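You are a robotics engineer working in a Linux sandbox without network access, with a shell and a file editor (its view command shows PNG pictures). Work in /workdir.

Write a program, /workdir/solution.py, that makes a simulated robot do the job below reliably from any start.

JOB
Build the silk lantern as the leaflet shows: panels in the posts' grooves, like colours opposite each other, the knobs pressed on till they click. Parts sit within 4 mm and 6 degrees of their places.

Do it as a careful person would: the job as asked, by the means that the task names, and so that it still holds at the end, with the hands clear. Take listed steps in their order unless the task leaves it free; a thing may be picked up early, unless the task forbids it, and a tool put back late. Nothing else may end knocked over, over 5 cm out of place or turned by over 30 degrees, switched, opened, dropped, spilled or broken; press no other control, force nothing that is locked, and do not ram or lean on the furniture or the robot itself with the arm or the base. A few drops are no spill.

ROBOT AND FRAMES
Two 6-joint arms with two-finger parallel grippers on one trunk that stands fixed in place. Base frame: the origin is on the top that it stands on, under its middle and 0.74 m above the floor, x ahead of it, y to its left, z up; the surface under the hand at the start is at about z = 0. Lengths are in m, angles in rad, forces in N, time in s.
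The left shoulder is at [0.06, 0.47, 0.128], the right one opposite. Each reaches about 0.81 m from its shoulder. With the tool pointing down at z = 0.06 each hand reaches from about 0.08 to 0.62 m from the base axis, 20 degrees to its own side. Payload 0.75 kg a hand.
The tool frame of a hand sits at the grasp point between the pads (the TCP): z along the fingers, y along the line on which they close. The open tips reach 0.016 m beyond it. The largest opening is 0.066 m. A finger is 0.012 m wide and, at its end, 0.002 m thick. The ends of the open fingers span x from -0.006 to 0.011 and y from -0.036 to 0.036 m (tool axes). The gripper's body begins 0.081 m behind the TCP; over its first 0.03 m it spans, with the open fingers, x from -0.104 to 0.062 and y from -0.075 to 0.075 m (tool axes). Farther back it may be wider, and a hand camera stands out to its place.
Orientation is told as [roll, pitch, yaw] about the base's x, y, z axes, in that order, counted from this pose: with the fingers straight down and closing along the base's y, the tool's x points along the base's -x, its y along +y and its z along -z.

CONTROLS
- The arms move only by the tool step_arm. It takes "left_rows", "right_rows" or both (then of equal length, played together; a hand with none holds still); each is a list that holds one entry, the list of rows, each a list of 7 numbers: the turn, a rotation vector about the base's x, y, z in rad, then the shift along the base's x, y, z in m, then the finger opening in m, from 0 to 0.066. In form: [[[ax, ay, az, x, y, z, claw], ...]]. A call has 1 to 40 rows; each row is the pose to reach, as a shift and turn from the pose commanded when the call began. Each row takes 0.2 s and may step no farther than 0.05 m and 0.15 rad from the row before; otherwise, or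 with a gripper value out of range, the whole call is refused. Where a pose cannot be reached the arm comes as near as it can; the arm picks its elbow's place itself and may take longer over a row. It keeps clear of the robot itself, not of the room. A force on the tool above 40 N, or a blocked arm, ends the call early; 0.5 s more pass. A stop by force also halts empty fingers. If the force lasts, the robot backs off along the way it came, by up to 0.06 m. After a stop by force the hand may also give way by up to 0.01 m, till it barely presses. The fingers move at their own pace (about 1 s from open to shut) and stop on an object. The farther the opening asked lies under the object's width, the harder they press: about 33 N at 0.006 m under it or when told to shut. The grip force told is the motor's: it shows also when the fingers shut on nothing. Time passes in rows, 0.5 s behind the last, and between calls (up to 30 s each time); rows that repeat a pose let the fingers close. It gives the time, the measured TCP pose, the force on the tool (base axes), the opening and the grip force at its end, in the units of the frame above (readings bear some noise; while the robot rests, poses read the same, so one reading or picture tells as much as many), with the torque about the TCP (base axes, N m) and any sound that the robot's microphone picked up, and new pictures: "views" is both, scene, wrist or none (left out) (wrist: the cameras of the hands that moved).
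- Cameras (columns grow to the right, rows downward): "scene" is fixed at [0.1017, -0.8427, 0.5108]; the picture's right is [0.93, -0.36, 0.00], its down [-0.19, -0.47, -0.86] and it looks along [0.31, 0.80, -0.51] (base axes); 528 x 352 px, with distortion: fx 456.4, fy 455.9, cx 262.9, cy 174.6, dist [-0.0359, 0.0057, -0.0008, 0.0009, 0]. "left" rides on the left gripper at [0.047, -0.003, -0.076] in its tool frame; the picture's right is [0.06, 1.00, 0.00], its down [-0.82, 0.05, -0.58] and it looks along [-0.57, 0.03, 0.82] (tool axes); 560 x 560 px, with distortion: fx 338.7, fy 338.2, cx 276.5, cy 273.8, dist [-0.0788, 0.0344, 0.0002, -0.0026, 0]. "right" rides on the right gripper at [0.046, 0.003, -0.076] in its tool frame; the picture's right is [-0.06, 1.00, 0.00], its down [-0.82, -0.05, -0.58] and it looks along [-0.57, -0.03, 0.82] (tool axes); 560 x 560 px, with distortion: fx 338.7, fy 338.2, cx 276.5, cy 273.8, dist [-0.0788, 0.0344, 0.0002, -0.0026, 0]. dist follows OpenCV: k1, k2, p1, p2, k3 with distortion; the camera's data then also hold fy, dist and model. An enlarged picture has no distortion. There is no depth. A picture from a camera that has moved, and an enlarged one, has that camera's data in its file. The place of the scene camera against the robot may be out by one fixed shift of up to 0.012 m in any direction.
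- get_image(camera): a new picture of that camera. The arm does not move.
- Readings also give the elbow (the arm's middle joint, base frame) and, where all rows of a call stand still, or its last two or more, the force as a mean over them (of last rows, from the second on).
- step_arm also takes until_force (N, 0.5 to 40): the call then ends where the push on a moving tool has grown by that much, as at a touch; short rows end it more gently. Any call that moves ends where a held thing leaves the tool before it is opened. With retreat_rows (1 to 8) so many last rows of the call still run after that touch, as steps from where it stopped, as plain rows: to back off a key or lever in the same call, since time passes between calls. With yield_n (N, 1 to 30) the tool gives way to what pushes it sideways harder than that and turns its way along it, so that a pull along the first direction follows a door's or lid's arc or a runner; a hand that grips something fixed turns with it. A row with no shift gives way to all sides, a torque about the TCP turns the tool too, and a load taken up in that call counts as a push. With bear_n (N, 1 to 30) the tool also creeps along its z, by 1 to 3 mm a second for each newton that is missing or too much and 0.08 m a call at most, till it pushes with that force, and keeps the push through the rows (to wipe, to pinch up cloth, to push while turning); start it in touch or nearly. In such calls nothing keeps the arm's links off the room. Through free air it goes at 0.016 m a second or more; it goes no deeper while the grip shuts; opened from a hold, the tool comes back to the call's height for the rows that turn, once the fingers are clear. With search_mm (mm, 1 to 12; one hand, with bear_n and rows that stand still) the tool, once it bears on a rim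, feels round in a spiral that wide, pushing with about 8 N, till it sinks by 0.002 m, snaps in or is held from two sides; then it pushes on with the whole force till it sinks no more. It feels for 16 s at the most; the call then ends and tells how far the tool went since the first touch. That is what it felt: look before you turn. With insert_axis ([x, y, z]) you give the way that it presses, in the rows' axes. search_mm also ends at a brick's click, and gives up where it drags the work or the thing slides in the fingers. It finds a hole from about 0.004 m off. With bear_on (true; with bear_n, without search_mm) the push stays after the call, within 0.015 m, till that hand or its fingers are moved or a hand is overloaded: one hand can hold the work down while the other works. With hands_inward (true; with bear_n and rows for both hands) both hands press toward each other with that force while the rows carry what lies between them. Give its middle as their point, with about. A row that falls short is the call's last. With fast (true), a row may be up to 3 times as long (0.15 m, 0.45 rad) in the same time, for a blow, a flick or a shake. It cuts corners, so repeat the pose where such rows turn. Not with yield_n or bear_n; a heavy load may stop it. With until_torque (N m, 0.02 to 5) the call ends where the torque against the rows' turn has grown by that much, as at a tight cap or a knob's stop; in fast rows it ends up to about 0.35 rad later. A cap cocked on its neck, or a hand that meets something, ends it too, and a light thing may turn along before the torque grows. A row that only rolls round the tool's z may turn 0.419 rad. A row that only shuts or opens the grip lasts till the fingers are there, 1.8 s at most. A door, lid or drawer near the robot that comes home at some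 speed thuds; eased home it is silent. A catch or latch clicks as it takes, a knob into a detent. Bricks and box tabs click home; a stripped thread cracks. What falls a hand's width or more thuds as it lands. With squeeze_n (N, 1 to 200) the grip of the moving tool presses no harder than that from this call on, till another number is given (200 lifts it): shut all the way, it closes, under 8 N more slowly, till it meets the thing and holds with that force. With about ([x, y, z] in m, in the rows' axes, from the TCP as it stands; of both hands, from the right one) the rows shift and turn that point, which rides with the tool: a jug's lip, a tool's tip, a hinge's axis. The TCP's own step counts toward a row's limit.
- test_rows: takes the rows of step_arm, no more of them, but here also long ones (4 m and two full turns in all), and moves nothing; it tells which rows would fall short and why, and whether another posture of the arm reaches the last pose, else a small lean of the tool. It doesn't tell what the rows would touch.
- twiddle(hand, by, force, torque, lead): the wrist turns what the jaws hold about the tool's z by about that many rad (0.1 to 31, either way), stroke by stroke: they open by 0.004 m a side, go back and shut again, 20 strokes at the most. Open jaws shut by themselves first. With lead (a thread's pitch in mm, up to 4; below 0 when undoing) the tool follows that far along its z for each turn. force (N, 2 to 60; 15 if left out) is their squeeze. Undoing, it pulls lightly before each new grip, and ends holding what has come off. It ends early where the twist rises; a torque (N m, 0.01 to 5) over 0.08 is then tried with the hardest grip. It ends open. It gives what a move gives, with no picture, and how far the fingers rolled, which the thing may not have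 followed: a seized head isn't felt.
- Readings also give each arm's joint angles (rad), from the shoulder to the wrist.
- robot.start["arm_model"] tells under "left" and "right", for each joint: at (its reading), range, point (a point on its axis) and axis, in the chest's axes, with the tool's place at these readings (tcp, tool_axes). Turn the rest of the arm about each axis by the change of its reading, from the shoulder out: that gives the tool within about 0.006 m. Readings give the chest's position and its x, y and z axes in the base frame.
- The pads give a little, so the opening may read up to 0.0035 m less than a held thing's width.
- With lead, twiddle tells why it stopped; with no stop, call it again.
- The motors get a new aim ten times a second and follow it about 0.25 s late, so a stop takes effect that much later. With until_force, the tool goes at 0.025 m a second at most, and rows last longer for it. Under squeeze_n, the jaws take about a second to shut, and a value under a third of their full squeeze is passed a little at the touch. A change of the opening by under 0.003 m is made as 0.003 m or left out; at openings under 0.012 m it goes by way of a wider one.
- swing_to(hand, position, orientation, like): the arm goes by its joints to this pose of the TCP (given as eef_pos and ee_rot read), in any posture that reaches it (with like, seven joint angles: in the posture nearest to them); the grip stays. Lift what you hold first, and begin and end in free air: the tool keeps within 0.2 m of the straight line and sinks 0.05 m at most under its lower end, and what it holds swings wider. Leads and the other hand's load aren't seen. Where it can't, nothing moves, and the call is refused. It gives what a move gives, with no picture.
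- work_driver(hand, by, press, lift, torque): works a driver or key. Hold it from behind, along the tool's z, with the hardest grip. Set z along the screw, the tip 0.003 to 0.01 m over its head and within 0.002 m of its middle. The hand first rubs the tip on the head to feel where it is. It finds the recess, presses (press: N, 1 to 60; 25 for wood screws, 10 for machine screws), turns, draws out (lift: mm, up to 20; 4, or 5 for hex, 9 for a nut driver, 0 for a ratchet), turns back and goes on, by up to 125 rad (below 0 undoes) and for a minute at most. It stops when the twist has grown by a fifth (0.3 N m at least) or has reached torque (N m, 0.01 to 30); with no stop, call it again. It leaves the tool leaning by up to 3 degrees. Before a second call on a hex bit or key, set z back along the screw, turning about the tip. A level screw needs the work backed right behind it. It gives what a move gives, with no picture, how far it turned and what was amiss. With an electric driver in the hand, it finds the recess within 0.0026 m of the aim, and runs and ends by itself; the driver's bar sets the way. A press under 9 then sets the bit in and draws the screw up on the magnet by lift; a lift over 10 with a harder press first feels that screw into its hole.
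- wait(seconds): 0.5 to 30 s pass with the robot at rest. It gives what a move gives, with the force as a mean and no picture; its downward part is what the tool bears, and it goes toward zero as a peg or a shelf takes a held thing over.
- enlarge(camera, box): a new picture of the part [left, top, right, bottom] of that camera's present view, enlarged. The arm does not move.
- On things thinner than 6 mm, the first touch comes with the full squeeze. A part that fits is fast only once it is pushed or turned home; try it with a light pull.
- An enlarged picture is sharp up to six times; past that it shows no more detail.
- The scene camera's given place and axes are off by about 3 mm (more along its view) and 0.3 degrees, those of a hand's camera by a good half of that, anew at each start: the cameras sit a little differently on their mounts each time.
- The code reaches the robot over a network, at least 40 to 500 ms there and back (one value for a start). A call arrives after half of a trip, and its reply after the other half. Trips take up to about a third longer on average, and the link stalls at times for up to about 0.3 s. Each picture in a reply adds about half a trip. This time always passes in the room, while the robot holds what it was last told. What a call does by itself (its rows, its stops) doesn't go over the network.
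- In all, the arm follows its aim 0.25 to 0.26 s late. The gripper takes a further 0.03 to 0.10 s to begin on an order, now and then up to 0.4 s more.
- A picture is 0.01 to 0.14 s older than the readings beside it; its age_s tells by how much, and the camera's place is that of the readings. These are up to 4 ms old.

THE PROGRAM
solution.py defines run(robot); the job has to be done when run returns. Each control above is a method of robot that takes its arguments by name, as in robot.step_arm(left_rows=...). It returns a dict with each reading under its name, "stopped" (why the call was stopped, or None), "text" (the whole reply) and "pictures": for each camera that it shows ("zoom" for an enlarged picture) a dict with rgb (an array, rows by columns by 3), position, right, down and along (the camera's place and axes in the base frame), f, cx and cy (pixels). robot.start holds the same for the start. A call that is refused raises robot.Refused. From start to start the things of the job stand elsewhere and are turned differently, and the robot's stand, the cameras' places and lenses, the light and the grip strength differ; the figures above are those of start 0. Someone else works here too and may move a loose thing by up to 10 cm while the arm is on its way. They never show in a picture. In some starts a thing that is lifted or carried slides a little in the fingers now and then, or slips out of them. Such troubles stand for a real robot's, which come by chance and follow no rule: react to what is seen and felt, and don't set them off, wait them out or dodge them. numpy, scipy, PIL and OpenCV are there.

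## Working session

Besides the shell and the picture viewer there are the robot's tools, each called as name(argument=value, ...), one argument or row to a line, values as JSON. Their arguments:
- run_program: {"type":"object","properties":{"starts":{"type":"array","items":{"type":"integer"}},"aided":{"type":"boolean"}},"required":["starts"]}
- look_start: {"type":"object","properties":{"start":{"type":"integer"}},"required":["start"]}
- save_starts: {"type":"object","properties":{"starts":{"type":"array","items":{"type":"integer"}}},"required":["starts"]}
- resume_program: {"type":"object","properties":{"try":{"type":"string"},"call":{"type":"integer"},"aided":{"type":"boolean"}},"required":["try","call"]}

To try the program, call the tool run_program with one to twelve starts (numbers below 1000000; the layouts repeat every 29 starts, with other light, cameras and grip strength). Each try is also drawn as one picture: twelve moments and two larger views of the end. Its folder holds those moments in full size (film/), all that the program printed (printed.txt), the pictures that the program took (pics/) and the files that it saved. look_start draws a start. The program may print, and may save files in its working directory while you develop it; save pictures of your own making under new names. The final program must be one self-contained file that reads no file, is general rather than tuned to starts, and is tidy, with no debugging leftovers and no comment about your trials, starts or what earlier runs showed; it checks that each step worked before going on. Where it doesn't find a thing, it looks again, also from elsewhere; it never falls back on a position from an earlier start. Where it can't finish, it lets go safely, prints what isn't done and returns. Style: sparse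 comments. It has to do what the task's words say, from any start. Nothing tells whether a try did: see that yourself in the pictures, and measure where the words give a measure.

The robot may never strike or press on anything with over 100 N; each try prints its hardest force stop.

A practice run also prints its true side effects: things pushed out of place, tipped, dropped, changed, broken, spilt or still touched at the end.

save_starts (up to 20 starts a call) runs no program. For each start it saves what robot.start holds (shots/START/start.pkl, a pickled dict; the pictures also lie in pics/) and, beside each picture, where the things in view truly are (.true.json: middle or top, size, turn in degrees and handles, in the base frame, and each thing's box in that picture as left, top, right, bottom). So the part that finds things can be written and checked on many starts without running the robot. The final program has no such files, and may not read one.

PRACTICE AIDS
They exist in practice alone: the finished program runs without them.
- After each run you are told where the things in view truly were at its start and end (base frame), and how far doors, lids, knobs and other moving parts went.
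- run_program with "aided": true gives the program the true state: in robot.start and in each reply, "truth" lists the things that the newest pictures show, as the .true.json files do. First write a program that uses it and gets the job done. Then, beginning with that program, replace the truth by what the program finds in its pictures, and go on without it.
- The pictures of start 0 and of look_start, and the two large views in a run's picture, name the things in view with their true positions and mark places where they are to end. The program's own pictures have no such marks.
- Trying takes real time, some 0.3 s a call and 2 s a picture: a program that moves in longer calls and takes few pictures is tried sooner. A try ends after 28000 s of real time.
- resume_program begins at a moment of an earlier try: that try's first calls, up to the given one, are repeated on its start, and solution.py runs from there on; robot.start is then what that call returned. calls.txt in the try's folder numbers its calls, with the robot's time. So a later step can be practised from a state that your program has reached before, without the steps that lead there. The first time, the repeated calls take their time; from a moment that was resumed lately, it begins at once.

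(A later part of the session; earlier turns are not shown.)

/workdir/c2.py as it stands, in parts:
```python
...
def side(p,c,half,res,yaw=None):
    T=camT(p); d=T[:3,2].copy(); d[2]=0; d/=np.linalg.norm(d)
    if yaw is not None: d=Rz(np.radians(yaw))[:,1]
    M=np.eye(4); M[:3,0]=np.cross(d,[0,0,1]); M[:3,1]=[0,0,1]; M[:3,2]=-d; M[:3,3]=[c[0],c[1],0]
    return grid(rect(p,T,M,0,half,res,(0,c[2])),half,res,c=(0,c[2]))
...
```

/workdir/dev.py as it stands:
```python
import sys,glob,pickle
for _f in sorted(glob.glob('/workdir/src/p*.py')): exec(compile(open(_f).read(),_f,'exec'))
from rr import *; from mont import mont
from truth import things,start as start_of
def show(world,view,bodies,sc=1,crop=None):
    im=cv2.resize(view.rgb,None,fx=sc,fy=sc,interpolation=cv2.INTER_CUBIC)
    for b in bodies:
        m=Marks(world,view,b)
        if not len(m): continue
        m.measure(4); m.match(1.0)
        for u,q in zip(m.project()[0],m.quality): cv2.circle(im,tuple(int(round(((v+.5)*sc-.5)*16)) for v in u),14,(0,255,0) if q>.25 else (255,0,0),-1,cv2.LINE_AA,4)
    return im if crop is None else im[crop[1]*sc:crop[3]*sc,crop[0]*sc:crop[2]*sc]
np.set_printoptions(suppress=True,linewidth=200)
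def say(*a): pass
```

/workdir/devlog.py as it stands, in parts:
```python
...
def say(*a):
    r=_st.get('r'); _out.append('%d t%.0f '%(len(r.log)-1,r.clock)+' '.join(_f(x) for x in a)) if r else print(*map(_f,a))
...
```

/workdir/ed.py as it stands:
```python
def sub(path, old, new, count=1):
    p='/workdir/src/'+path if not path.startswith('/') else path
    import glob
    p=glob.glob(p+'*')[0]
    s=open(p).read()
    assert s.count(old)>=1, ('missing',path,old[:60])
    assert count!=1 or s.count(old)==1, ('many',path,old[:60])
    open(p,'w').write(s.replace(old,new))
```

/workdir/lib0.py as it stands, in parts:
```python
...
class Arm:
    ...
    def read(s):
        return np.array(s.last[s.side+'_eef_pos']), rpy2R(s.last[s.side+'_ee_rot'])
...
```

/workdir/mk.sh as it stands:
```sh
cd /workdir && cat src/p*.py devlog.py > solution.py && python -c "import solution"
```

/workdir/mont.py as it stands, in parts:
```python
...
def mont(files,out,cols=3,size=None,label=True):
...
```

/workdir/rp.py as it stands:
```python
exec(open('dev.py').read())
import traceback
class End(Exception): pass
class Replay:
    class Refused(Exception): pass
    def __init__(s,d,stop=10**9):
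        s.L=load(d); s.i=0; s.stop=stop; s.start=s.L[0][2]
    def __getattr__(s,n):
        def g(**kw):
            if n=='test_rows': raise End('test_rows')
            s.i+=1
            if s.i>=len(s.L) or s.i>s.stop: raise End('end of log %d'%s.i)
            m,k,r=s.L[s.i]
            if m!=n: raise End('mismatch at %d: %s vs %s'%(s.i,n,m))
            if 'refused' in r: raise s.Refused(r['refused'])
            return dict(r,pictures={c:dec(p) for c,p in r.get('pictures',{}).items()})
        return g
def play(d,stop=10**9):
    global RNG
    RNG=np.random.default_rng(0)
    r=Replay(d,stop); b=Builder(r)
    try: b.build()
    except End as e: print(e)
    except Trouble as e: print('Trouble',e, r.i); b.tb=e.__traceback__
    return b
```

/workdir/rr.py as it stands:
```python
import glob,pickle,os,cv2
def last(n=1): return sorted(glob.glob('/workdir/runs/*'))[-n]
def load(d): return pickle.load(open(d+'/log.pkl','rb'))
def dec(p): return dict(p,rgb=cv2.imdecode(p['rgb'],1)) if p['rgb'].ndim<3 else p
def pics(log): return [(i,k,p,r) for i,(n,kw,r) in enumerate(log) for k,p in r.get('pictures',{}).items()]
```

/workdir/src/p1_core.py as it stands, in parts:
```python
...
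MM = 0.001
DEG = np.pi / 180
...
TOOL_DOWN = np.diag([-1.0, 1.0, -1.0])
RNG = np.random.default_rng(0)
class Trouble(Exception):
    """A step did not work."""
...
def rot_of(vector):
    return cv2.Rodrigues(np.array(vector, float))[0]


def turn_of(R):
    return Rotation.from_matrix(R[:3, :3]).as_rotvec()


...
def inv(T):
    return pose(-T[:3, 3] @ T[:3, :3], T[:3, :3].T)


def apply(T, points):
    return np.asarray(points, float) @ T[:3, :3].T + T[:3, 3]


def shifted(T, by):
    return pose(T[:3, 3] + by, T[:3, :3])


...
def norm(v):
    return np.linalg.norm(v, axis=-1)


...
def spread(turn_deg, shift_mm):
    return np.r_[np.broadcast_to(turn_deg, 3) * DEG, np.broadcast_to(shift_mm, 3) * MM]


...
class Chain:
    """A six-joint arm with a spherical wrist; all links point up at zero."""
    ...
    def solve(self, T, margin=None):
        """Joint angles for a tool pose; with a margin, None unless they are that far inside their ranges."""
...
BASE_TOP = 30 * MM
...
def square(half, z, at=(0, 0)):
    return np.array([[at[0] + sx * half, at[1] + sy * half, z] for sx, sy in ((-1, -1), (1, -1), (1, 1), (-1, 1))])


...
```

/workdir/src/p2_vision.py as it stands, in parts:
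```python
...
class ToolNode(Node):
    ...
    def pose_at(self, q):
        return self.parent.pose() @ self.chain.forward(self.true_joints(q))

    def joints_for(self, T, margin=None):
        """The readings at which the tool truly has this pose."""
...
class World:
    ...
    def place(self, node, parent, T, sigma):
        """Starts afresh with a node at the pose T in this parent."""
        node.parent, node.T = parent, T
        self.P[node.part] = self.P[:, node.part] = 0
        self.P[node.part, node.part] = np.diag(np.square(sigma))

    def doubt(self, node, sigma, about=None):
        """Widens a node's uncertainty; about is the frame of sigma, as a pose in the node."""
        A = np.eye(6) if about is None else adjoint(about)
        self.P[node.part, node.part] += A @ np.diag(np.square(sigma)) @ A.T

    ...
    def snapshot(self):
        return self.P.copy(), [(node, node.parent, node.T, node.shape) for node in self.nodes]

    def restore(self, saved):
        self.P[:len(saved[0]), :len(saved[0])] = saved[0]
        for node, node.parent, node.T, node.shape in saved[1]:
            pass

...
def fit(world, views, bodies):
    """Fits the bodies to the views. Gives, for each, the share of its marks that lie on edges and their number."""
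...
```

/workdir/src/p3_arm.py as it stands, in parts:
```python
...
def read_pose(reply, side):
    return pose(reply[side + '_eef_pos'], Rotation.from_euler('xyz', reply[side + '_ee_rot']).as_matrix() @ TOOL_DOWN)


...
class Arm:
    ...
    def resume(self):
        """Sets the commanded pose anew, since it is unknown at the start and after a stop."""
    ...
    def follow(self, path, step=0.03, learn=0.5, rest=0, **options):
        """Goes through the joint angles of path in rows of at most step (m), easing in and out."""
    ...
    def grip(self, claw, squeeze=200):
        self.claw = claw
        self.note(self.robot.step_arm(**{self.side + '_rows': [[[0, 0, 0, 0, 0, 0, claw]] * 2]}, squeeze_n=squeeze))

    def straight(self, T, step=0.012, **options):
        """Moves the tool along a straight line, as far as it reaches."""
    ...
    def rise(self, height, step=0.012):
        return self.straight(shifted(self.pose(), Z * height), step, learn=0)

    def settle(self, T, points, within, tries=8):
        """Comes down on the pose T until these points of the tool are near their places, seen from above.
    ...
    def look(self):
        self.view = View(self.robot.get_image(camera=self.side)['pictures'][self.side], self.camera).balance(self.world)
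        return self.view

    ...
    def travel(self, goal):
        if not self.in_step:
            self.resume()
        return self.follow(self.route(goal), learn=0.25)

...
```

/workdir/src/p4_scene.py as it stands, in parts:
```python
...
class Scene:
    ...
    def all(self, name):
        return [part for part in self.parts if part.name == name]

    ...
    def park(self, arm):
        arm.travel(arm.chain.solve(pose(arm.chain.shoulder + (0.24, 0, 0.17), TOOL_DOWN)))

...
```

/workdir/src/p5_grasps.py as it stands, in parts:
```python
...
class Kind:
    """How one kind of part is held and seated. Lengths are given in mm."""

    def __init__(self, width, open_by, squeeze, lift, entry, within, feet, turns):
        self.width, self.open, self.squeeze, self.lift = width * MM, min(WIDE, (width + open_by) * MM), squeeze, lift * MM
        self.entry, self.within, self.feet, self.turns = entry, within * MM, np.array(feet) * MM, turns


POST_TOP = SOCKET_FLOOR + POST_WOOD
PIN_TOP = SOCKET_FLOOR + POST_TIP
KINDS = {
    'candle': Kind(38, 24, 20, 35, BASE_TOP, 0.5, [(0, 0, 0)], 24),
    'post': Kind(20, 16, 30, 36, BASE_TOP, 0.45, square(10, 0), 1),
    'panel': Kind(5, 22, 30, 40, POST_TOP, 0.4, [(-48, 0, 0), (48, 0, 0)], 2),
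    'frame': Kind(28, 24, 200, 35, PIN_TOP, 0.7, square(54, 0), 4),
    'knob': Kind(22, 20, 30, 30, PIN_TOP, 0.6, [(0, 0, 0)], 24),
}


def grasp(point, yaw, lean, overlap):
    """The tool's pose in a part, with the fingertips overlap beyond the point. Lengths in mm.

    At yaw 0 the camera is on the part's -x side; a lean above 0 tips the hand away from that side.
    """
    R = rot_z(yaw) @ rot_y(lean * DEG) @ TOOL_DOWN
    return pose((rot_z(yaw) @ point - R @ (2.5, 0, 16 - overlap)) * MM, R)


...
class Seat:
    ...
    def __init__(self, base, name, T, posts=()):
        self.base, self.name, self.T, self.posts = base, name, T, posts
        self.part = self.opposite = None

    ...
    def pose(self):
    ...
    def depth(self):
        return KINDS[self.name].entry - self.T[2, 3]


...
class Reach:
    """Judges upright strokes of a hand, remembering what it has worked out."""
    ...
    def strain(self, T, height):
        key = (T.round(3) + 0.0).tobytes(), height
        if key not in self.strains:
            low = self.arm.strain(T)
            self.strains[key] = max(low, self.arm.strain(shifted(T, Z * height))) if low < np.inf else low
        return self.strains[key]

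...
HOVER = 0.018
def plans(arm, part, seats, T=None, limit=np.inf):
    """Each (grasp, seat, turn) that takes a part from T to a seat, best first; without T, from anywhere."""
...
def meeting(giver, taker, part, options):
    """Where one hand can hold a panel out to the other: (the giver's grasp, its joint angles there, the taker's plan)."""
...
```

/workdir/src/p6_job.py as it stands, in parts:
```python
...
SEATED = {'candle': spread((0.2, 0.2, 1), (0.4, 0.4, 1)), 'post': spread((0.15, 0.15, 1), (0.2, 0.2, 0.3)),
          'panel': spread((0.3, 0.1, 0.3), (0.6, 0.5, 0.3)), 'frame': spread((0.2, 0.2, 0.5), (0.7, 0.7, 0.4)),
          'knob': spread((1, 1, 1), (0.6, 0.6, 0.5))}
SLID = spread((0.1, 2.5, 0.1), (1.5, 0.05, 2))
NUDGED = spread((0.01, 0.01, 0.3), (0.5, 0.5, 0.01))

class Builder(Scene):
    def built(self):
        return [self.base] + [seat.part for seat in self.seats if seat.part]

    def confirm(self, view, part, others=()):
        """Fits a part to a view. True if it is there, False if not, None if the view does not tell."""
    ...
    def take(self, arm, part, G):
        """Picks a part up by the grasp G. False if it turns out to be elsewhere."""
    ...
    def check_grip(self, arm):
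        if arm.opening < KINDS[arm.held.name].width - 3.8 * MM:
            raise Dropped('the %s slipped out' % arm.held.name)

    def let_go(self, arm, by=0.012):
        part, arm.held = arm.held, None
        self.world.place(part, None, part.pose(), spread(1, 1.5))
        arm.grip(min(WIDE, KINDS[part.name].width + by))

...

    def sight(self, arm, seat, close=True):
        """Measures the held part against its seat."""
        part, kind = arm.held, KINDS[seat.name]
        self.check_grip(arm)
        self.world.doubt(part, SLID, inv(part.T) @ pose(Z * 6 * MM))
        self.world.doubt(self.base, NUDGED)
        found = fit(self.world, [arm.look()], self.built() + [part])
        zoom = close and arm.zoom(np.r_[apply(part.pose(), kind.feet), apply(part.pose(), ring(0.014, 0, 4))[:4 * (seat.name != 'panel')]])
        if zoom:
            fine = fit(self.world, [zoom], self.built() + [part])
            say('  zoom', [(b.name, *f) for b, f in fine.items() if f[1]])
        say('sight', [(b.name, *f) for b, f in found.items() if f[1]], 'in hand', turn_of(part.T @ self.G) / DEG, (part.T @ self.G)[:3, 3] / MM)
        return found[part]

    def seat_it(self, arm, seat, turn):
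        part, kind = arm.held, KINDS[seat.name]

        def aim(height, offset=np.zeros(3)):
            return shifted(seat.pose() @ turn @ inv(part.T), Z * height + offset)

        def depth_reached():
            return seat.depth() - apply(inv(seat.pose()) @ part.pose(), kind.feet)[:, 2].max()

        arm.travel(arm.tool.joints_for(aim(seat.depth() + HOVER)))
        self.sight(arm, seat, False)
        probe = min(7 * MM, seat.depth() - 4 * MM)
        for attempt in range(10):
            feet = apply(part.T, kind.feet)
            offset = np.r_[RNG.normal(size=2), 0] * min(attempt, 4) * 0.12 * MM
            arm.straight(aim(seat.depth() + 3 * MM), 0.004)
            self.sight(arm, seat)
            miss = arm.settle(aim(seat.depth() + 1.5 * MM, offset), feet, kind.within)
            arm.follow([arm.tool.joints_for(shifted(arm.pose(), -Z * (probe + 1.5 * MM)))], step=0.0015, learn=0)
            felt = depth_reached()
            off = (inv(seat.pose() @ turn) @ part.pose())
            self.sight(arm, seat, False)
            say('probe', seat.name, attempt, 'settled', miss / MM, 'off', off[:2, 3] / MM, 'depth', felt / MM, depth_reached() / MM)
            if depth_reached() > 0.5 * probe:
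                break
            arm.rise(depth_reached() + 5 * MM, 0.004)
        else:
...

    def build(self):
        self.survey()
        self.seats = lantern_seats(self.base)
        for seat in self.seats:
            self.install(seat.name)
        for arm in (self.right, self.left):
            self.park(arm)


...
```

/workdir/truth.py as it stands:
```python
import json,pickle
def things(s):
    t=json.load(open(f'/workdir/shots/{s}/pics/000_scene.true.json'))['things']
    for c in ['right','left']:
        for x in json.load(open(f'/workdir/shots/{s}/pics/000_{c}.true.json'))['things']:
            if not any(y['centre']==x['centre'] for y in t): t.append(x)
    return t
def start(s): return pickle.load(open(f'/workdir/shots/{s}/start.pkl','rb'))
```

```bash
cd /workdir && python - <<'EOF'
from ed import sub
s=open('src/p6_job.py').read()
i=s.index('    def sight('); j=s.index('    def build(self)')
s=s[:i]+'''    def sight(self, arm, seat, close=True):
        """Measures the held part against its seat."""
        part, kind, world = arm.held, KINDS[seat.name], self.world
        self.check_grip(arm)
        view, pads = arm.look(), inv(part.T) @ pose(Z * 6 * MM)
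        saved = world.snapshot()
        for scale in (1, 4):
            world.restore(saved)
            world.doubt(part, SLID * scale, pads)
            world.doubt(self.base, NUDGED * scale)
            found = fit(world, [view], self.built() + [part])
            if found[part][0] > 0.7:
                break
        say('sight', scale, [(b.name, *f) for b, f in found.items() if f[1]], 'in hand', turn_of(part.T @ self.G) / DEG, (part.T @ self.G)[:3, 3] / MM)
        for points in kind.sights if close else ():
            zoom = arm.zoom(apply(part.pose(), points))
            if zoom:
                world.doubt(part, BLURRED, pads)
                world.doubt(self.base, NUDGED)
                fine = fit(world, [zoom], self.built() + [part])
                say('  zoom', [(b.name, *f) for b, f in fine.items() if f[1]], turn_of(part.T @ self.G) / DEG, (part.T @ self.G)[:3, 3] / MM)
        return found[part]

    def seat_it(self, arm, seat, turn):
        part, kind = arm.held, KINDS[seat.name]

        def aim(height, offset=np.zeros(3)):
            return shifted(seat.pose() @ turn @ inv(part.T), Z * height + offset)

        def depth_reached():
            return seat.depth() - apply(inv(seat.pose()) @ part.pose(), kind.feet)[:, 2].max()

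        reach = Reach(arm)
        height = next((h for h in (0.04, 0.028) if arm.strain(aim(seat.depth() + h)) < 1.5), HOVER)
        arm.travel(arm.tool.joints_for(aim(seat.depth() + height)))
        self.sight(arm, seat, False)
        arm.straight(aim(seat.depth() + 10 * MM), 0.006)
        self.sight(arm, seat)
        probe = min(kind.probe, seat.depth() - 3 * MM)
        for attempt in range(10):
            feet = apply(part.T, kind.feet)
            offset = np.r_[RNG.normal(size=2), 0] * min(attempt, 4) * 0.12 * MM
            arm.straight(aim(seat.depth() + 3 * MM), 0.004)
            self.sight(arm, seat)
            miss = arm.settle(aim(seat.depth() + 1.5 * MM, offset), feet, kind.within)
            arm.follow([arm.tool.joints_for(shifted(arm.pose(), -Z * (probe - depth_reached())))], step=0.0015, learn=0)
            felt = depth_reached()
            off = (inv(seat.pose() @ turn) @ part.pose())
            self.sight(arm, seat, False)
            say('probe', seat.name, attempt, 'settled', miss / MM, 'off', off[:2, 3] / MM, 'depth', felt / MM, depth_reached() / MM)
            if depth_reached() > probe - 2.5 * MM:
                break
            arm.rise(depth_reached() + 5 * MM, 0.004)
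        else:
            raise Trouble('the %s does not go in' % seat.name)
        arm.straight(aim(-1.5 * MM), 0.004, learn=0)
        say('lowered', seat.name, (seat.depth() - depth_reached()) / MM, arm.reply['text'][-200:] if arm.reply['stopped'] else '', arm.reply.get('heard'))
        if seat.name == 'knob':
            T = arm.pose()
            for k in range(1, 14):
                arm.follow([arm.tool.joints_for(shifted(T, -Z * 0.002 * k))], step=0.002, learn=0, rest=2)
                say('press', k, (arm.pose() - T)[:3, 3] / MM, arm.reply['right_ft_force'], (seat.depth() - depth_reached()) / MM)
                if arm.reply.get('heard') or arm.reply['stopped']:
                    break
            if not arm.in_step:
                arm.resume()
            arm.follow([arm.q], learn=0)

    def leave(self, arm, seat, turn):
        part = arm.held
        self.let_go(arm)
        self.world.place(part, self.base, inv(self.base.pose()) @ seat.pose() @ turn, SEATED[seat.name])
        seat.part = part
        arm.rise(0.05, 0.008)
        self.world.doubt(self.base, NUDGED)
        self.confirm(arm.look(), part, [b for b in self.built() if b is not part])
        say('seated', seat.name, turn_of(inv(seat.T @ turn) @ part.T) / DEG, (inv(seat.T @ turn) @ part.T)[:3, 3] / MM)

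    # ------------------------------------------------------------ from hand to hand

    def pass_over(self, part, side, q, G):
        """The left hand fetches a panel and holds it out to the right one."""
        left, right, kind = self.left, self.right, KINDS['panel']
        say('pass', left.tool.pose_at(q)[:3, 3], side[:3, 2], side[:3, 3], G[:3, 2], G[:3, 3])
        if not self.take(left, part, side):
            return False
        left.rise(kind.lift, 0.006)
        self.check_grip(left)
        left.travel(q)
        self.check_grip(left)
        self.world.doubt(part, SLID, side)
        if not self.take(right, part, G):
            raise Trouble('the right hand missed the panel')
        left.held = None
        left.grip(kind.open)
        left.straight(left.pose() @ pose(-Z * 0.06))
        self.park(left)
        return True

    # ------------------------------------------------------------ the steps

    def install(self, name):
        arm = self.right
        seats = [seat for seat in self.seats if seat.name == name and not seat.part]
        loose = [part for part in self.all(name) if part not in self.built()]
        part = min(loose, key=lambda part: norm(part.pose()[:3, 3] - arm.chain.shoulder))
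        if name == 'panel':
            seats = [seat for seat in seats if seat.opposite.part and seat.opposite.part.shape is part.shape] \\
                or [seat for seat in seats if not seat.opposite.part]
        plan = next(plans(arm, part, seats, part.pose(), 1.5 if name == 'panel' else np.inf), None)
        meet = None
        if not plan and name == 'panel':
            self.park(arm)
            meet = meeting(self.left, arm, part, plans(arm, part, seats))
            plan = meet[2] if meet else next(plans(arm, part, seats, part.pose()), None)
        if not plan:
            raise Trouble('cannot get the ' + name)
        self.G, seat, turn = plan
        say('plan', name, self.G[:3, 2])
        if meet:
            if not self.pass_over(part, *meet[:2], self.G):
                raise Trouble('missed the ' + name)
        else:
            if not self.take(arm, part, self.G):
                raise Trouble('missed the ' + name)
            arm.rise(KINDS[name].lift, 0.006)
        self.check_grip(arm)
        self.seat_it(arm, seat, turn)
        self.leave(arm, seat, turn)

'''+s[j:]
open('src/p6_job.py','w').write(s)
sub('p6','NUDGED = spread','BLURRED = spread((0.3, 0.5, 0.3), (0.1, 0.1, 0.3))\nNUDGED = spread')
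sub('p5','''    def __init__(self, width, open_by, squeeze, lift, entry, within, feet, turns):''','''    def __init__(self, width, open_by, squeeze, lift, entry, within, probe, feet, turns, sights):
        self.probe, self.sights = probe * MM, [np.array(points) * MM for points in sights]''')
s=open('src/p5_grasps.py').read()
i=s.index('KINDS = {'); j=s.index('def grasp(')
s=s[:i]+'''KINDS = {
    'candle': Kind(38, 24, 20, 35, BASE_TOP, 0.5, 6, [(0, 0, 0)], 24, [square(22, 0)]),
    'post': Kind(20, 16, 30, 36, BASE_TOP, 0.45, 5.5, square(10, 0), 1, [square(16, 0)]),
    'panel': Kind(5, 22, 30, 40, POST_TOP, 0.4, 5.5, [(-48, 0, 0), (48, 0, 0)], 2, [square(16, 0, (-54, 0)), square(16, 0, (54, 0))]),
    'frame': Kind(28, 24, 200, 35, PIN_TOP, 0.7, 10, square(54, 0), 4, []),
    'knob': Kind(22, 20, 30, 30, PIN_TOP, 0.6, 6, [(0, 0, 0)], 24, [square(16, 0)]),
}


'''+s[j:]
open('src/p5_grasps.py','w').write(s)
EOF
sh mk.sh
```

```text
(no output)
```

run_program(
  starts=[2,13],
)

```text
start 2: the program ran to its end; ended at 848 s after 445 calls; force stops 0; side effects: none; picture: runs/011_start2/film.png
truly, at the start (base frame, m): lantern base middle [0.306, -0.209, 0.015], turned -83.0 degrees; battery candle middle [0.109, -0.249, 0.033], turned -88.0 degrees; grooved post middle [0.439, -0.293, 0.088], turned -92.0 degrees; grooved post middle [0.437, -0.353, 0.088], turned -2.0 degrees; grooved post middle [0.497, -0.356, 0.088], turned -92.0 degrees; grooved post middle [0.499, -0.296, 0.088], turned 178.0 degrees; pink silk panel middle [0.439, 0.058, 0.065], turned -2.0 degrees; teal silk panel middle [0.437, 0.017, 0.065], turned -2.0 degrees; pink silk panel middle [0.434, -0.079, 0.065], turned -2.0 degrees; teal silk panel middle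 [0.436, -0.029, 0.065], turned -2.0 degrees; lantern frame middle [0.173, 0.078, 0.006], turned -85.0 degrees; brass knob middle [0.207, -0.366, 0.013], turned 147.0 degrees; brass knob middle [0.461, -0.181, 0.013], turned -110.0 degrees; brass knob middle [0.298, -0.361, 0.013], turned 35.0 degrees; brass knob middle [0.167, -0.192, 0.013], turned -144.0 degrees; panel holder middle [0.436, -0.008, 0.014], turned -92.0 degrees
truly, at the end (base frame, m): lantern base middle [0.316, -0.211, 0.015], turned -79.0 degrees; grooved post middle [0.379, -0.254, 0.088], turned 11.0 degrees; grooved post middle [0.273, -0.274, 0.088], turned 11.0 degrees; grooved post middle [0.252, -0.169, 0.088], turned 11.0 degrees; grooved post middle [0.358, -0.148, 0.088], turned -169.0 degrees; pink silk panel middle [0.37, -0.201, 0.087], turned -79.0 degrees; teal silk panel middle [0.312, -0.22, 0.072], turned -147.0 degrees; pink silk panel middle [0.117, -0.296, 0.002], turned -175.0 degrees; teal silk panel middle [0.177, -0.231, 0.022], turned 48.0 degrees; lantern frame middle [0.315, -0.212, 0.151], turned -79.0 degrees; brass knob middle [0.273, -0.274, 0.17], turned 175.0 degrees; brass knob middle [0.461, -0.181, 0.013], turned -110.0 degrees; brass knob middle [0.252, -0.169, 0.17], turned 171.0 degrees; stepped block middle [0.365, 0.55, 0.027], turned -90.0 degrees; seed head middle [0.25, 0.345, 0.016], turned 90.0 degrees; poppy stem middle [0.5, 0.357, 0.075], turned -90.0 degrees
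Not done: missed the knob

start 13: the program ran to its end; ended at 764 s after 374 calls; force stops 0; side effects: none; picture: runs/011_start13/film.png
truly, at the start (base frame, m): lantern base middle [0.324, -0.206, 0.015], turned 31.0 degrees; battery candle middle [0.494, -0.165, 0.033], turned 66.0 degrees; grooved post middle [0.449, -0.402, 0.088], turned -96.0 degrees; grooved post middle [0.442, -0.461, 0.088], turned -6.0 degrees; grooved post middle [0.502, -0.468, 0.088], turned -96.0 degrees; grooved post middle [0.508, -0.408, 0.088], turned 174.0 degrees; pink silk panel middle [0.475, 0.119, 0.065], turned 1.0 degrees; teal silk panel middle [0.476, 0.078, 0.065], turned 1.0 degrees; pink silk panel middle [0.478, -0.019, 0.065], turned 1.0 degrees; teal silk panel middle [0.477, 0.032, 0.065], turned 1.0 degrees; lantern frame middle [0.224, 0.054, 0.006], turned -53.0 degrees; brass knob middle [0.38, -0.498, 0.013], turned -152.0 degrees; brass knob middle [0.233, -0.358, 0.013], turned 70.0 degrees; brass knob middle [0.162, -0.317, 0.013], turned -47.0 degrees; stepped block middle [0.365, 0.55, 0.027], turned -90.0 degrees; poppy stem middle [0.5, 0.357, 0.075], turned -90.0 degrees
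truly, at the end (base frame, m): lantern base middle [0.325, -0.206, 0.015], turned 31.0 degrees; battery candle middle [0.325, -0.206, 0.041], turned 80.0 degrees; grooved post middle [0.25, -0.187, 0.088], turned -59.0 degrees; grooved post middle [0.306, -0.281, 0.088], turned 31.0 degrees; grooved post middle [0.343, -0.129, 0.088], turned -149.0 degrees; grooved post middle [0.402, -0.225, 0.088], turned 121.0 degrees; pink silk panel middle [0.367, -0.168, 0.181], turned -59.0 degrees; pink silk panel middle [0.354, -0.253, 0.087], turned -150.0 degrees; teal silk panel middle [0.296, -0.158, 0.087], turned -148.0 degrees; lantern frame middle [0.222, 0.055, 0.006], turned -53.0 degrees; brass knob middle [0.38, -0.498, 0.013], turned -152.0 degrees; brass knob middle [0.233, -0.358, 0.013], turned 70.0 degrees; brass knob middle [0.162, -0.317, 0.013], turned -47.0 degrees; panel holder middle [0.476, 0.055, 0.014], turned -88.0 degrees; leaf collar middle [0.26, 0.435, 0.011], turned -60.0 degrees; stepped block middle [0.365, 0.55, 0.027], turned -90.0 degrees
Not done: the frame slipped out
```

```bash
cd /workdir && grep -v -E 'zoom|sight|confirm' runs/011_start2/say.txt | cut -c1-170 | tail -75
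```

```text
104 t202 lowered post -2.00  None
107 t206 seated post [-0.02 -0.12 0.49] [-0.08 -0.05 -0.52]
107 t206 plan post [0.00 0.00 -1.00]
114 t216 grip post 19.20 0.78 [0.44 0.32 -0.20]
126 t235 probe post 0 settled 0.30 off [1.00 -0.67] depth 5.50 5.30
127 t237 lowered post -1.81  None
130 t241 seated post [-0.16 -0.02 0.10] [-0.04 0.11 -0.65]
130 t241 plan post [0.00 0.00 -1.00]
137 t256 grip post 19.20 0.10 [0.56 0.70 1.63]
152 t283 probe post 0 settled 0.43 off [-0.50 -0.64] depth 5.58 5.72
153 t286 lowered post -0.84  None
156 t289 seated post [0.09 0.11 0.15] [0.04 -0.11 -1.10]
156 t289 plan post [0.00 0.00 -1.00]
163 t305 grip post 19.20 0.27 [-0.07 0.72 0.06]
176 t322 probe post 0 settled 0.39 off [0.50 0.78] depth 5.35 5.58
177 t324 lowered post -1.16  None
180 t327 seated post [-0.16 0.27 0.01] [0.10 -0.14 -0.83]
180 t327 plan panel [0.00 0.00 -1.00]
187 t340 grip panel 3.50 0.35 [0.49 0.01 2.47]
208 t373 probe panel 0 settled 1.31 off [1.47 0.89] depth 4.98 5.86
209 t381 lowered panel 19.80  None
212 t384 seated panel [-0.01 0.00 0.15] [0.73 0.48 -0.00]
212 t384 plan panel [-0.26 0.00 -0.97]
213 t389 !! step_arm None thud 
219 t396 grip panel 3.50 0.70 [0.12 -0.83 0.86]
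240 t432 probe panel 0 settled 2.67 off [0.50 2.79] depth 5.33 6.11
241 t440 lowered panel 27.48  None
244 t443 seated panel [1.11 0.00 -0.16] [-0.04 0.74 -0.00]
245 t450 plan panel [0.00 0.00 -1.00]
245 t450 pass [0.22 -0.05 0.18] [-0.91 0.00 -0.42] [0.05 0.00 0.07] [0.00 0.00 -1.00] [-0.02 0.00 0.11]
253 t469 grip panel 3.50 0.85 [-1.35 -0.62 0.48]
263 t500 grip panel 3.50 0.64 [-0.27 -0.59 -0.41]
285 t538 probe panel 0 settled 0.42 off [-0.13 0.12] depth 4.99 0.96
295 t550 probe panel 1 settled 0.41 off [0.25 -1.40] depth 5.50 6.32
296 t558 !! step_arm None thud 
296 t558 lowered panel 30.06  thud
299 t561 seated panel [0.00 -0.00 -0.45] [-0.35 0.06 -0.00]
300 t566 plan panel [0.00 0.00 -1.00]
300 t566 pass [0.24 -0.01 0.13] [-0.91 0.00 -0.42] [0.05 0.00 0.07] [0.00 0.00 -1.00] [-0.02 0.00 0.11]
308 t584 grip panel 3.50 0.25 [-1.58 0.23 1.78]
318 t614 grip panel 3.50 0.69 [0.62 -0.23 1.32]
337 t652 probe panel 0 settled 0.38 off [-0.64 -0.30] depth 5.53 4.63
338 t660 lowered panel 13.16  None
341 t663 seated panel [-0.00 -0.00 -0.05] [-0.30 0.33 -0.00]
341 t663 plan frame [0.00 0.00 -1.00]
348 t680 grip frame 27.20 0.80 [1.12 -0.29 0.29]
359 t700 probe frame 0 settled 0.67 off [0.79 1.51] depth 7.67 1.22
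365 t708 probe frame 1 settled 0.52 off [0.54 0.79] depth 7.20 1.64
372 t719 probe frame 2 settled 0.52 off [1.28 2.13] depth 6.49 4.61
379 t730 probe frame 3 settled 0.71 off [-1.88 -0.72] depth 10.13 10.94
380 t732 lowered frame 1.68  None
383 t736 seated frame [-0.49 -0.98 0.18] [0.48 -0.35 1.64]
383 t736 plan knob [0.00 0.00 -1.00]
390 t749 grip knob 20.20 0.49 [0.05 0.58 0.65]
403 t771 probe knob 0 settled 0.37 off [0.63 -0.09] depth 6.56 7.71
404 t772 lowered knob -0.60  None
405 t774 press 1 [0.63 1.56 -1.82] [1.30 -0.50 5.50] -2.43
406 t775 press 2 [-0.05 0.78 -2.61] [1.30 0.80 9.20] -3.22
407 t776 press 3 [0.67 1.88 -2.69] [-0.50 -0.40 10.70] -3.30
408 t778 !! step_arm None snap 
408 t778 press 4 [1.10 2.38 -3.05] [-1.60 -0.40 12.60] -3.66
412 t783 seated knob [-0.12 1.20 0.03] [-0.18 0.36 -0.07]
412 t783 plan knob [0.00 0.00 -1.00]
419 t798 grip knob 20.20 0.23 [0.62 -1.01 0.71]
432 t822 probe knob 0 settled 0.41 off [-0.13 -0.71] depth 5.72 6.14
433 t824 lowered knob -0.92  None
434 t825 press 1 [0.60 0.97 0.00] [0.70 0.80 5.90] -0.91
435 t827 press 2 [1.01 1.75 -0.71] [0.60 1.00 8.60] -1.62
436 t828 press 3 [1.39 1.81 -1.25] [0.40 1.00 13.00] -2.16
437 t830 press 4 [1.21 2.29 -1.36] [0.10 0.20 13.40] -2.26
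438 t832 !! step_arm None snap 
438 t832 press 5 [1.65 3.45 -1.76] [-0.20 0.20 15.30] -2.65
442 t837 seated knob [1.02 0.08 -0.03] [0.10 -0.52 0.04]
442 t837 plan knob [0.00 0.00 -1.00]
445 t848 cpu 89.90
```

```bash
cd /workdir && grep -v -E 'zoom|sight|confirm' runs/011_start13/say.txt | cut -c1-170 | tail -48
```

```text
94 t180 plan post [0.00 0.00 -1.00]
102 t194 grip post 19.20 0.32 [0.24 -0.03 -0.17]
118 t220 probe post 0 settled 0.58 off [-0.21 0.29] depth 5.11 5.07
119 t222 lowered post -1.28  None
122 t226 seated post [-0.02 0.02 -0.58] [-0.05 0.06 -0.65]
122 t226 plan post [0.00 0.00 -1.00]
130 t243 grip post 19.20 0.97 [-0.09 0.73 1.23]
149 t280 probe post 0 settled 1.27 off [1.14 0.18] depth 5.53 4.69
150 t283 lowered post -1.35  None
153 t286 seated post [-0.07 0.28 -0.18] [0.14 -0.17 -0.90]
153 t286 plan post [0.00 0.00 -1.00]
160 t300 grip post 19.20 0.72 [0.54 0.17 1.01]
178 t332 probe post 0 settled 0.34 off [0.30 -0.02] depth 5.97 6.13
179 t334 lowered post -1.61  None
182 t338 seated post [-0.34 0.04 0.01] [0.01 0.15 -1.09]
183 t343 plan panel [0.00 0.00 -1.00]
183 t343 pass [0.22 -0.05 0.18] [0.91 -0.00 -0.42] [-0.05 0.00 0.07] [0.00 0.00 -1.00] [0.02 -0.00 0.11]
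192 t364 grip panel 3.50 0.44 [-0.27 -0.27 0.43]
203 t398 grip panel 3.50 0.90 [0.29 -0.00 1.77]
221 t425 probe panel 0 settled 0.40 off [-0.05 -1.08] depth 4.88 5.39
222 t432 lowered panel -0.92  None
225 t435 seated panel [-0.08 0.00 0.04] [0.37 0.15 -0.01]
226 t439 plan panel [-0.14 0.00 -0.99]
226 t439 pass [0.24 -0.01 0.18] [0.82 -0.00 -0.57] [-0.05 0.00 0.07] [-0.14 0.00 -0.99] [0.03 -0.00 0.11]
235 t459 grip panel 3.50 0.81 [0.50 -0.14 0.47]
245 t485 grip panel 3.50 0.72 [0.12 -0.52 -0.24]
265 t517 probe panel 0 settled 0.37 off [-1.08 -0.66] depth 4.68 4.56
266 t525 lowered panel -1.10  None
269 t528 seated panel [0.07 -0.00 0.00] [0.07 -0.36 0.01]
270 t532 plan panel [-0.14 0.00 -0.99]
270 t532 pass [0.24 -0.02 0.17] [0.98 0.00 -0.21] [-0.04 0.00 0.06] [-0.14 0.00 -0.99] [-0.02 0.00 0.11]
277 t548 grip panel 3.50 0.12 [-0.94 -0.50 -0.07]
289 t589 grip panel 3.50 0.58 [-0.24 -0.41 -0.14]
313 t632 probe panel 0 settled 1.00 off [1.64 0.60] depth 5.23 3.81
314 t640 lowered panel -2.11  None
317 t643 seated panel [-0.13 -0.00 0.02] [0.19 -0.01 -0.02]
318 t650 plan panel [0.00 0.00 -1.00]
318 t650 pass [0.24 -0.06 0.18] [0.91 -0.00 -0.42] [-0.05 0.00 0.07] [0.00 0.00 -1.00] [0.02 -0.00 0.11]
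326 t669 grip panel 3.50 0.45 [-1.47 0.16 1.02]
336 t696 grip panel 3.50 0.88 [-0.46 0.14 2.09]
352 t723 probe panel 0 settled 0.32 off [0.30 -0.49] depth 4.66 2.29
361 t734 probe panel 1 settled 0.29 off [-0.14 0.66] depth 5.45 4.83
362 t741 lowered panel 23.50  None
365 t745 seated panel [-0.13 -0.00 0.34] [-0.23 -0.01 -0.00]
365 t745 plan frame [0.00 0.00 -1.00]
373 t763 grip frame 27.30 0.56 [0.84 0.92 1.16]
374 t764 !! step_arm stopped in row 6 (right hand): the held thing left the tool; the commanded pose is now the measured one None 
374 t764 cpu 70.71
```

```bash
cd /workdir && cat > ov.py <<'EOF'
# usage: ov.py run size cols idx...   (overlay after the last fit on these calls; raw with r prefix)
exec(open('rp.py').read().replace("exec(open('dev.py').read())","exec(open('dev.py').read()); exec(open(sys.argv[1]+'/solution.py').read().split('import pickle as _pk')[0])"))
d=sys.argv[1]; size,cols=int(sys.argv[2]),int(sys.argv[3]); want=sys.argv[4:]; idx=[int(w.lstrip('r')) for w in want]
ims={}; R=[]
_fit=fit
def fit(world,views,bodies):
    r=_fit(world,views,bodies); i=R[0].i
    if i in idx: ims[i]=show(world,views[0],bodies)
    return r
_i=Replay.__init__
def ii(s,*a): _i(s,*a); R.append(s)
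Replay.__init__=ii
L=load(d)
if any(w[0]!='r' for w in want): play(d,max(i for i,w in zip(idx,want) if w[0]!='r'))
out=[]
for w,i in zip(want,idx):
    im=(dec(list(L[i][2]['pictures'].values())[0])['rgb'] if w[0]=='r' or i not in ims else ims[i]).copy()
    cv2.putText(im,w,(5,20),0,.7,(255,255,0),2); out.append(im)
mont(out,'v/a.png',cols,size)
EOF
grep -E '^(19[0-9]|20[0-9]|21[0-2]) ' runs/011_start2/say.txt | cut -c1-200; sed -n '190,212p' runs/011_start2/calls.txt | cut -c1-60 | tr '\n' ';'
```

```text
190 t349 sight 1 [[base 0.95 102] [candle 1.00 50] [post 0.55 42] [post 1.00 7] [post 0.90 114] [post 0.67 95] [panel 0.85 81]] in hand [0.17 0.51 0.33] [-1.01 -0.30 -1.08]
192 t352 sight 1 [[base 0.89 148] [candle 0.98 53] [post 0.63 49] [post 1.00 5] [post 0.86 129] [post 0.70 113] [panel 0.87 78]] in hand [0.21 -0.57 0.27] [-1.37 -0.38 -0.18]
193 t352   zoom [[base 1.00 7] [panel 1.00 35]] [0.26 -0.49 0.01] [-1.51 -0.32 0.29]
194 t352   zoom [[base 1.00 253] [candle 1.00 18] [post 0.91 245] [panel 0.84 142]] [0.03 0.61 0.37] [-1.67 -0.30 0.50]
196 t354 sight 1 [[base 0.93 150] [candle 1.00 54] [post 0.66 47] [post 1.00 3] [post 0.89 122] [post 0.73 122] [panel 0.90 78]] in hand [0.18 -0.44 0.29] [-1.58 -0.39 0.39]
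197 t354   zoom [[base 1.00 9] [panel 0.94 34]] [0.20 -0.36 0.03] [-1.70 -0.35 0.81]
198 t354   zoom [[base 1.00 318] [candle 1.00 10] [post 0.91 244] [panel 0.75 135]] [0.03 0.00 0.08] [-1.71 -0.35 0.80]
208 t373 sight 1 [[base 0.94 113] [candle 0.98 55] [post 0.71 51] [post 0.50 6] [post 0.89 123] [post 0.74 127] [panel 0.89 72]] in hand [0.17 0.30 0.25] [-1.92 -0.47 1.77]
208 t373 probe panel 0 settled 1.31 off [1.47 0.89] depth 4.98 5.86
209 t381 lowered panel 19.80  None
212 t384 confirm panel 0.15 107 0.94 2331
212 t384 seated panel [-0.01 0.00 0.15] [0.73 0.48 -0.00]
212 t384 plan panel [-0.26 0.00 -0.97]
190 349.2 s get_image;191 351.5 s step_arm;192 351.6 s get_image;193 352.1 s enlarge;194 352.6 s enlarge;195 354.1 s step_arm;196 354.2 s get_image;197 354.7 s enlarge;198 355.2 s enlarge;199 357.8 s step_arm;200 359.6 s step_arm;201 361.4 s step_arm;202 363.4 s step_arm;203 365.4 s step_arm;204 367.5 s step_arm;205 369.5 s step_arm;206 371.3 s step_arm;207 372.9 s step_arm;208 373.0 s get_image;209 380.6 s step_arm;210 381.8 s step_arm;211 384.0 s step_arm;212 384.1 s get_image;
```

```bash
cd /workdir && OMP_NUM_THREADS=1 python ov.py runs/011_start2 480 3 196 197 198 208 r212 r195 2>&1 | tail -3 || true; OMP_NUM_THREADS=1 python ov.py runs/011_start2 480 3 196 197 198 r208 r212 r190 | tail -1
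```

```text
    im=(dec(list(L[i][2]['pictures'].values())[0])['rgb'] if w[0]=='r' or i not in ims else ims[i]).copy()
            ~~~~~~~~~~~~~~~~~~~~~~~~~~~~~~~~~~^^^
IndexError: list index out of range
end of log 199
```

View /workdir/v/a.png

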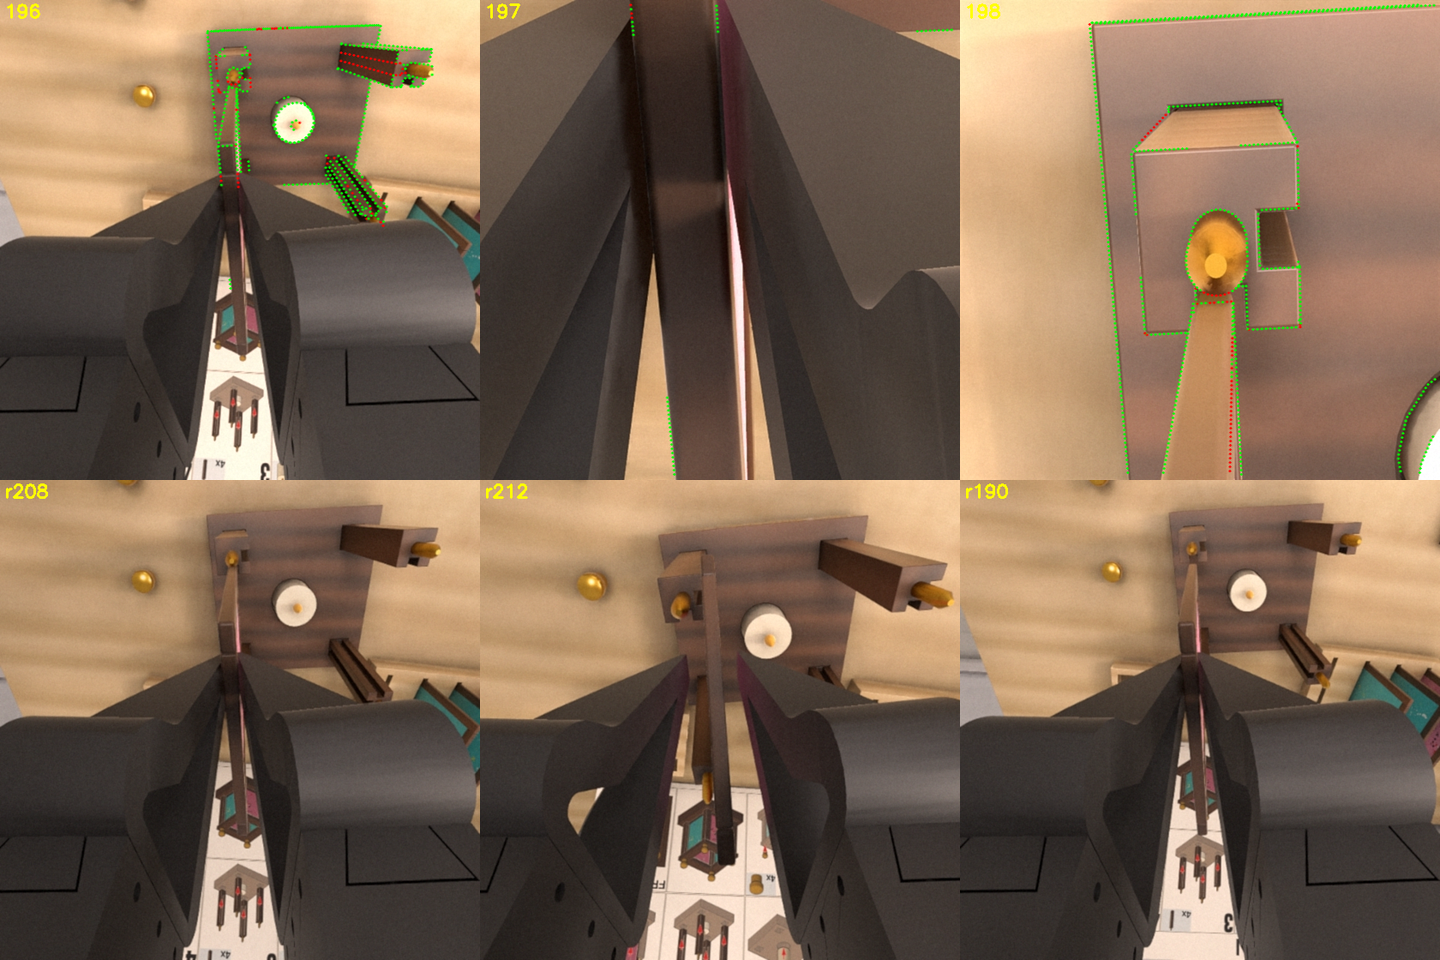

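```bash
cd /workdir && cat > d3.py <<'EOF'
exec(open('dev.py').read())
d=sys.argv[1]; a,b=int(sys.argv[2]),int(sys.argv[3])
L=load(d); ch=Chain(L[0][2],'right'); cmd=None
from scipy.spatial.transform import Rotation as Ro
for i,(n,kw,r) in enumerate(L):
    if n=='swing_to' and kw['hand']=='right': cmd=pose(kw['position'],Ro.from_euler('xyz',kw['orientation']).as_matrix()@TOOL_DOWN)
    if n=='step_arm' and 'right_rows' in kw and cmd is not None:
        rows=kw['right_rows'][0]; C=[pose(cmd[:3,3]+w[3:6],rot_of(w[:3])@cmd[:3,:3]) for w in rows]; c0=ch.solve(cmd); cmd=C[-1]
        q=ch.solve(read_pose(r,'right')); c=ch.solve(cmd)
        if a<=i<=b:
            if i==a: q0=q; print('q',q.round(3))
            cs=np.array([ch.solve(x) for x in C])
            print(i,len(rows),'cmd',((c-q0)*1e3).round(1),'q',((q-q0)*1e3).round(1),'back',((cs[np.argmax(norm(cs-c))]-c)*1e3).round(0))
        if r['stopped']: cmd=read_pose(r,'right')
EOF
python d3.py runs/011_start2 195 209; python d3.py runs/011_start2 227 240
```

```text
q [ 0.738 -0.172  1.638 -0.003  1.681  0.631]
195 2 cmd [-3.9  4.2 -4.6 -0.1 -1.1 -1.3] q [0. 0. 0. 0. 0. 0.] back [  2.  -6. -10.  -1.   8.   2.]
199 7 cmd [ -3.3 -10.9  -7.5   5.6   4.1   9.4] q [-4.3  8.6 -7.1  5.6  9.3  6.3] back [-10.  26. -26.   9.  17.  -6.]
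200 6 cmd [ -3.5 -11.9  -5.6   6.1   1.2   9.5] q [-4.8  7.8 -7.6  4.4  9.1  3.6] back [-10.  27. -27.   9.  19. -11.]
201 6 cmd [ -3.3 -12.3  -3.3   7.4  -1.5  11.4] q [-7.5  4.5 -1.2 11.  -0.2  3.7] back [-10.  27. -29.   8.  21. -12.]
202 7 cmd [ -2.  -11.1  -4.7   5.3   0.9  12.6] q [-0.4  6.4 -4.5  4.   5.2  8. ] back [-11.  26. -28.   6.  19. -13.]
203 7 cmd [ -3.9 -10.7  -4.6   6.3   1.   11.9] q [-9.  12.  -7.3 10.2  8.9  7.1] back [ -9.  26. -28.   9.  19. -12.]
204 7 cmd [ -1.9 -12.9  -3.2   4.5  -0.7  11.6] q [-3.9  5.4 -3.9  4.2 -0.9  4.6] back [ -7.   7. -29.   8.  21. -12.]
205 7 cmd [ -2.2 -12.1  -3.4   5.4   2.   12.4] q [-5.   8.  -5.8  8.4  9.1  5.9] back [-11.  27. -29.   9.  19. -13.]
206 6 cmd [ -2.  -12.5  -2.7   4.4   0.3  12.6] q [-3.6  6.7 -1.5  4.5  4.  13.9] back [-11.  27. -29.  10.  20. -13.]
207 5 cmd [ -1.4 -14.6  21.7   3.4 -21.3  16.8] q [ -2.8   3.5  20.9   3.9 -16.   14.6] back [ -0.   1. -18.   0.  17.  -0.]
209 32 cmd [   1.7   41.9  363.5    1.9 -404.8    7. ] q [  14.2    5.8  335.9    7.7 -393.4    8.7] back [  -2.  -59. -330.    1.  373.   10.]
q [ 0.71  -0.266  1.745  0.186  1.547 -0.987]
227 3 cmd [ -1.4  -2.3 -14.4  -0.9  -0.8  -1.5] q [0. 0. 0. 0. 0. 0.] back [  9. -12.   8.   7.  -0.  52.]
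231 9 cmd [ -9.4 -10.  -12.9   2.4  17.2 -34.8] q [-14.    5.3 -10.6   3.8  21.2 -33.2] back [-11.  22. -27.  12.  16.   5.]
232 7 cmd [ -8.6  -8.9 -13.8   3.   15.9 -34.9] q [-11.7  10.4 -16.    4.8  23.1 -32.9] back [-11.  21. -26.  12.  17.   9.]
233 7 cmd [ -9.5 -11.4 -11.    2.8  13.2 -35.2] q [-12.8   0.6  -6.1   3.8  13.8 -36. ] back [-11.  21. -28.  12.  19.   9.]
234 7 cmd [ -9.5  -8.7 -13.6   3.1  15.7 -34. ] q [-14.3  11.4 -17.    6.4  25.7 -33.4] back [-11.  21. -26.  12.  17.   8.]
235 7 cmd [ -9.  -10.8 -11.3   2.3  12.8 -34. ] q [-14.2   8.9 -15.3   3.2  21.2 -32.2] back [-11.   8. -28.  12.  19.   8.]
236 6 cmd [ -8.4 -11.8  -9.8   2.9  11.9 -34.5] q [ -9.3   6.9 -10.8   2.5  17.6 -30.9] back [-11.  23. -29.  12.  19.   9.]
237 7 cmd [-10.  -11.8 -10.3   3.8  12.7 -35.6] q [-14.5   3.   -8.1   5.2  17.6 -37.7] back [-10.  23. -29.  11.  19.  10.]
238 7 cmd [ -9.3 -10.1 -12.    3.5  13.4 -33.6] q [-15.7   7.6 -11.3   6.5  18.4 -35.2] back [-11.  22. -27.  11.  18.   8.]
239 5 cmd [-10.8 -11.6  13.    5.1  -9.5 -39. ] q [-15.6   6.7  11.9   6.6  -3.6 -39.4] back [ -0.   1. -20.  -0.  18.   3.]
```

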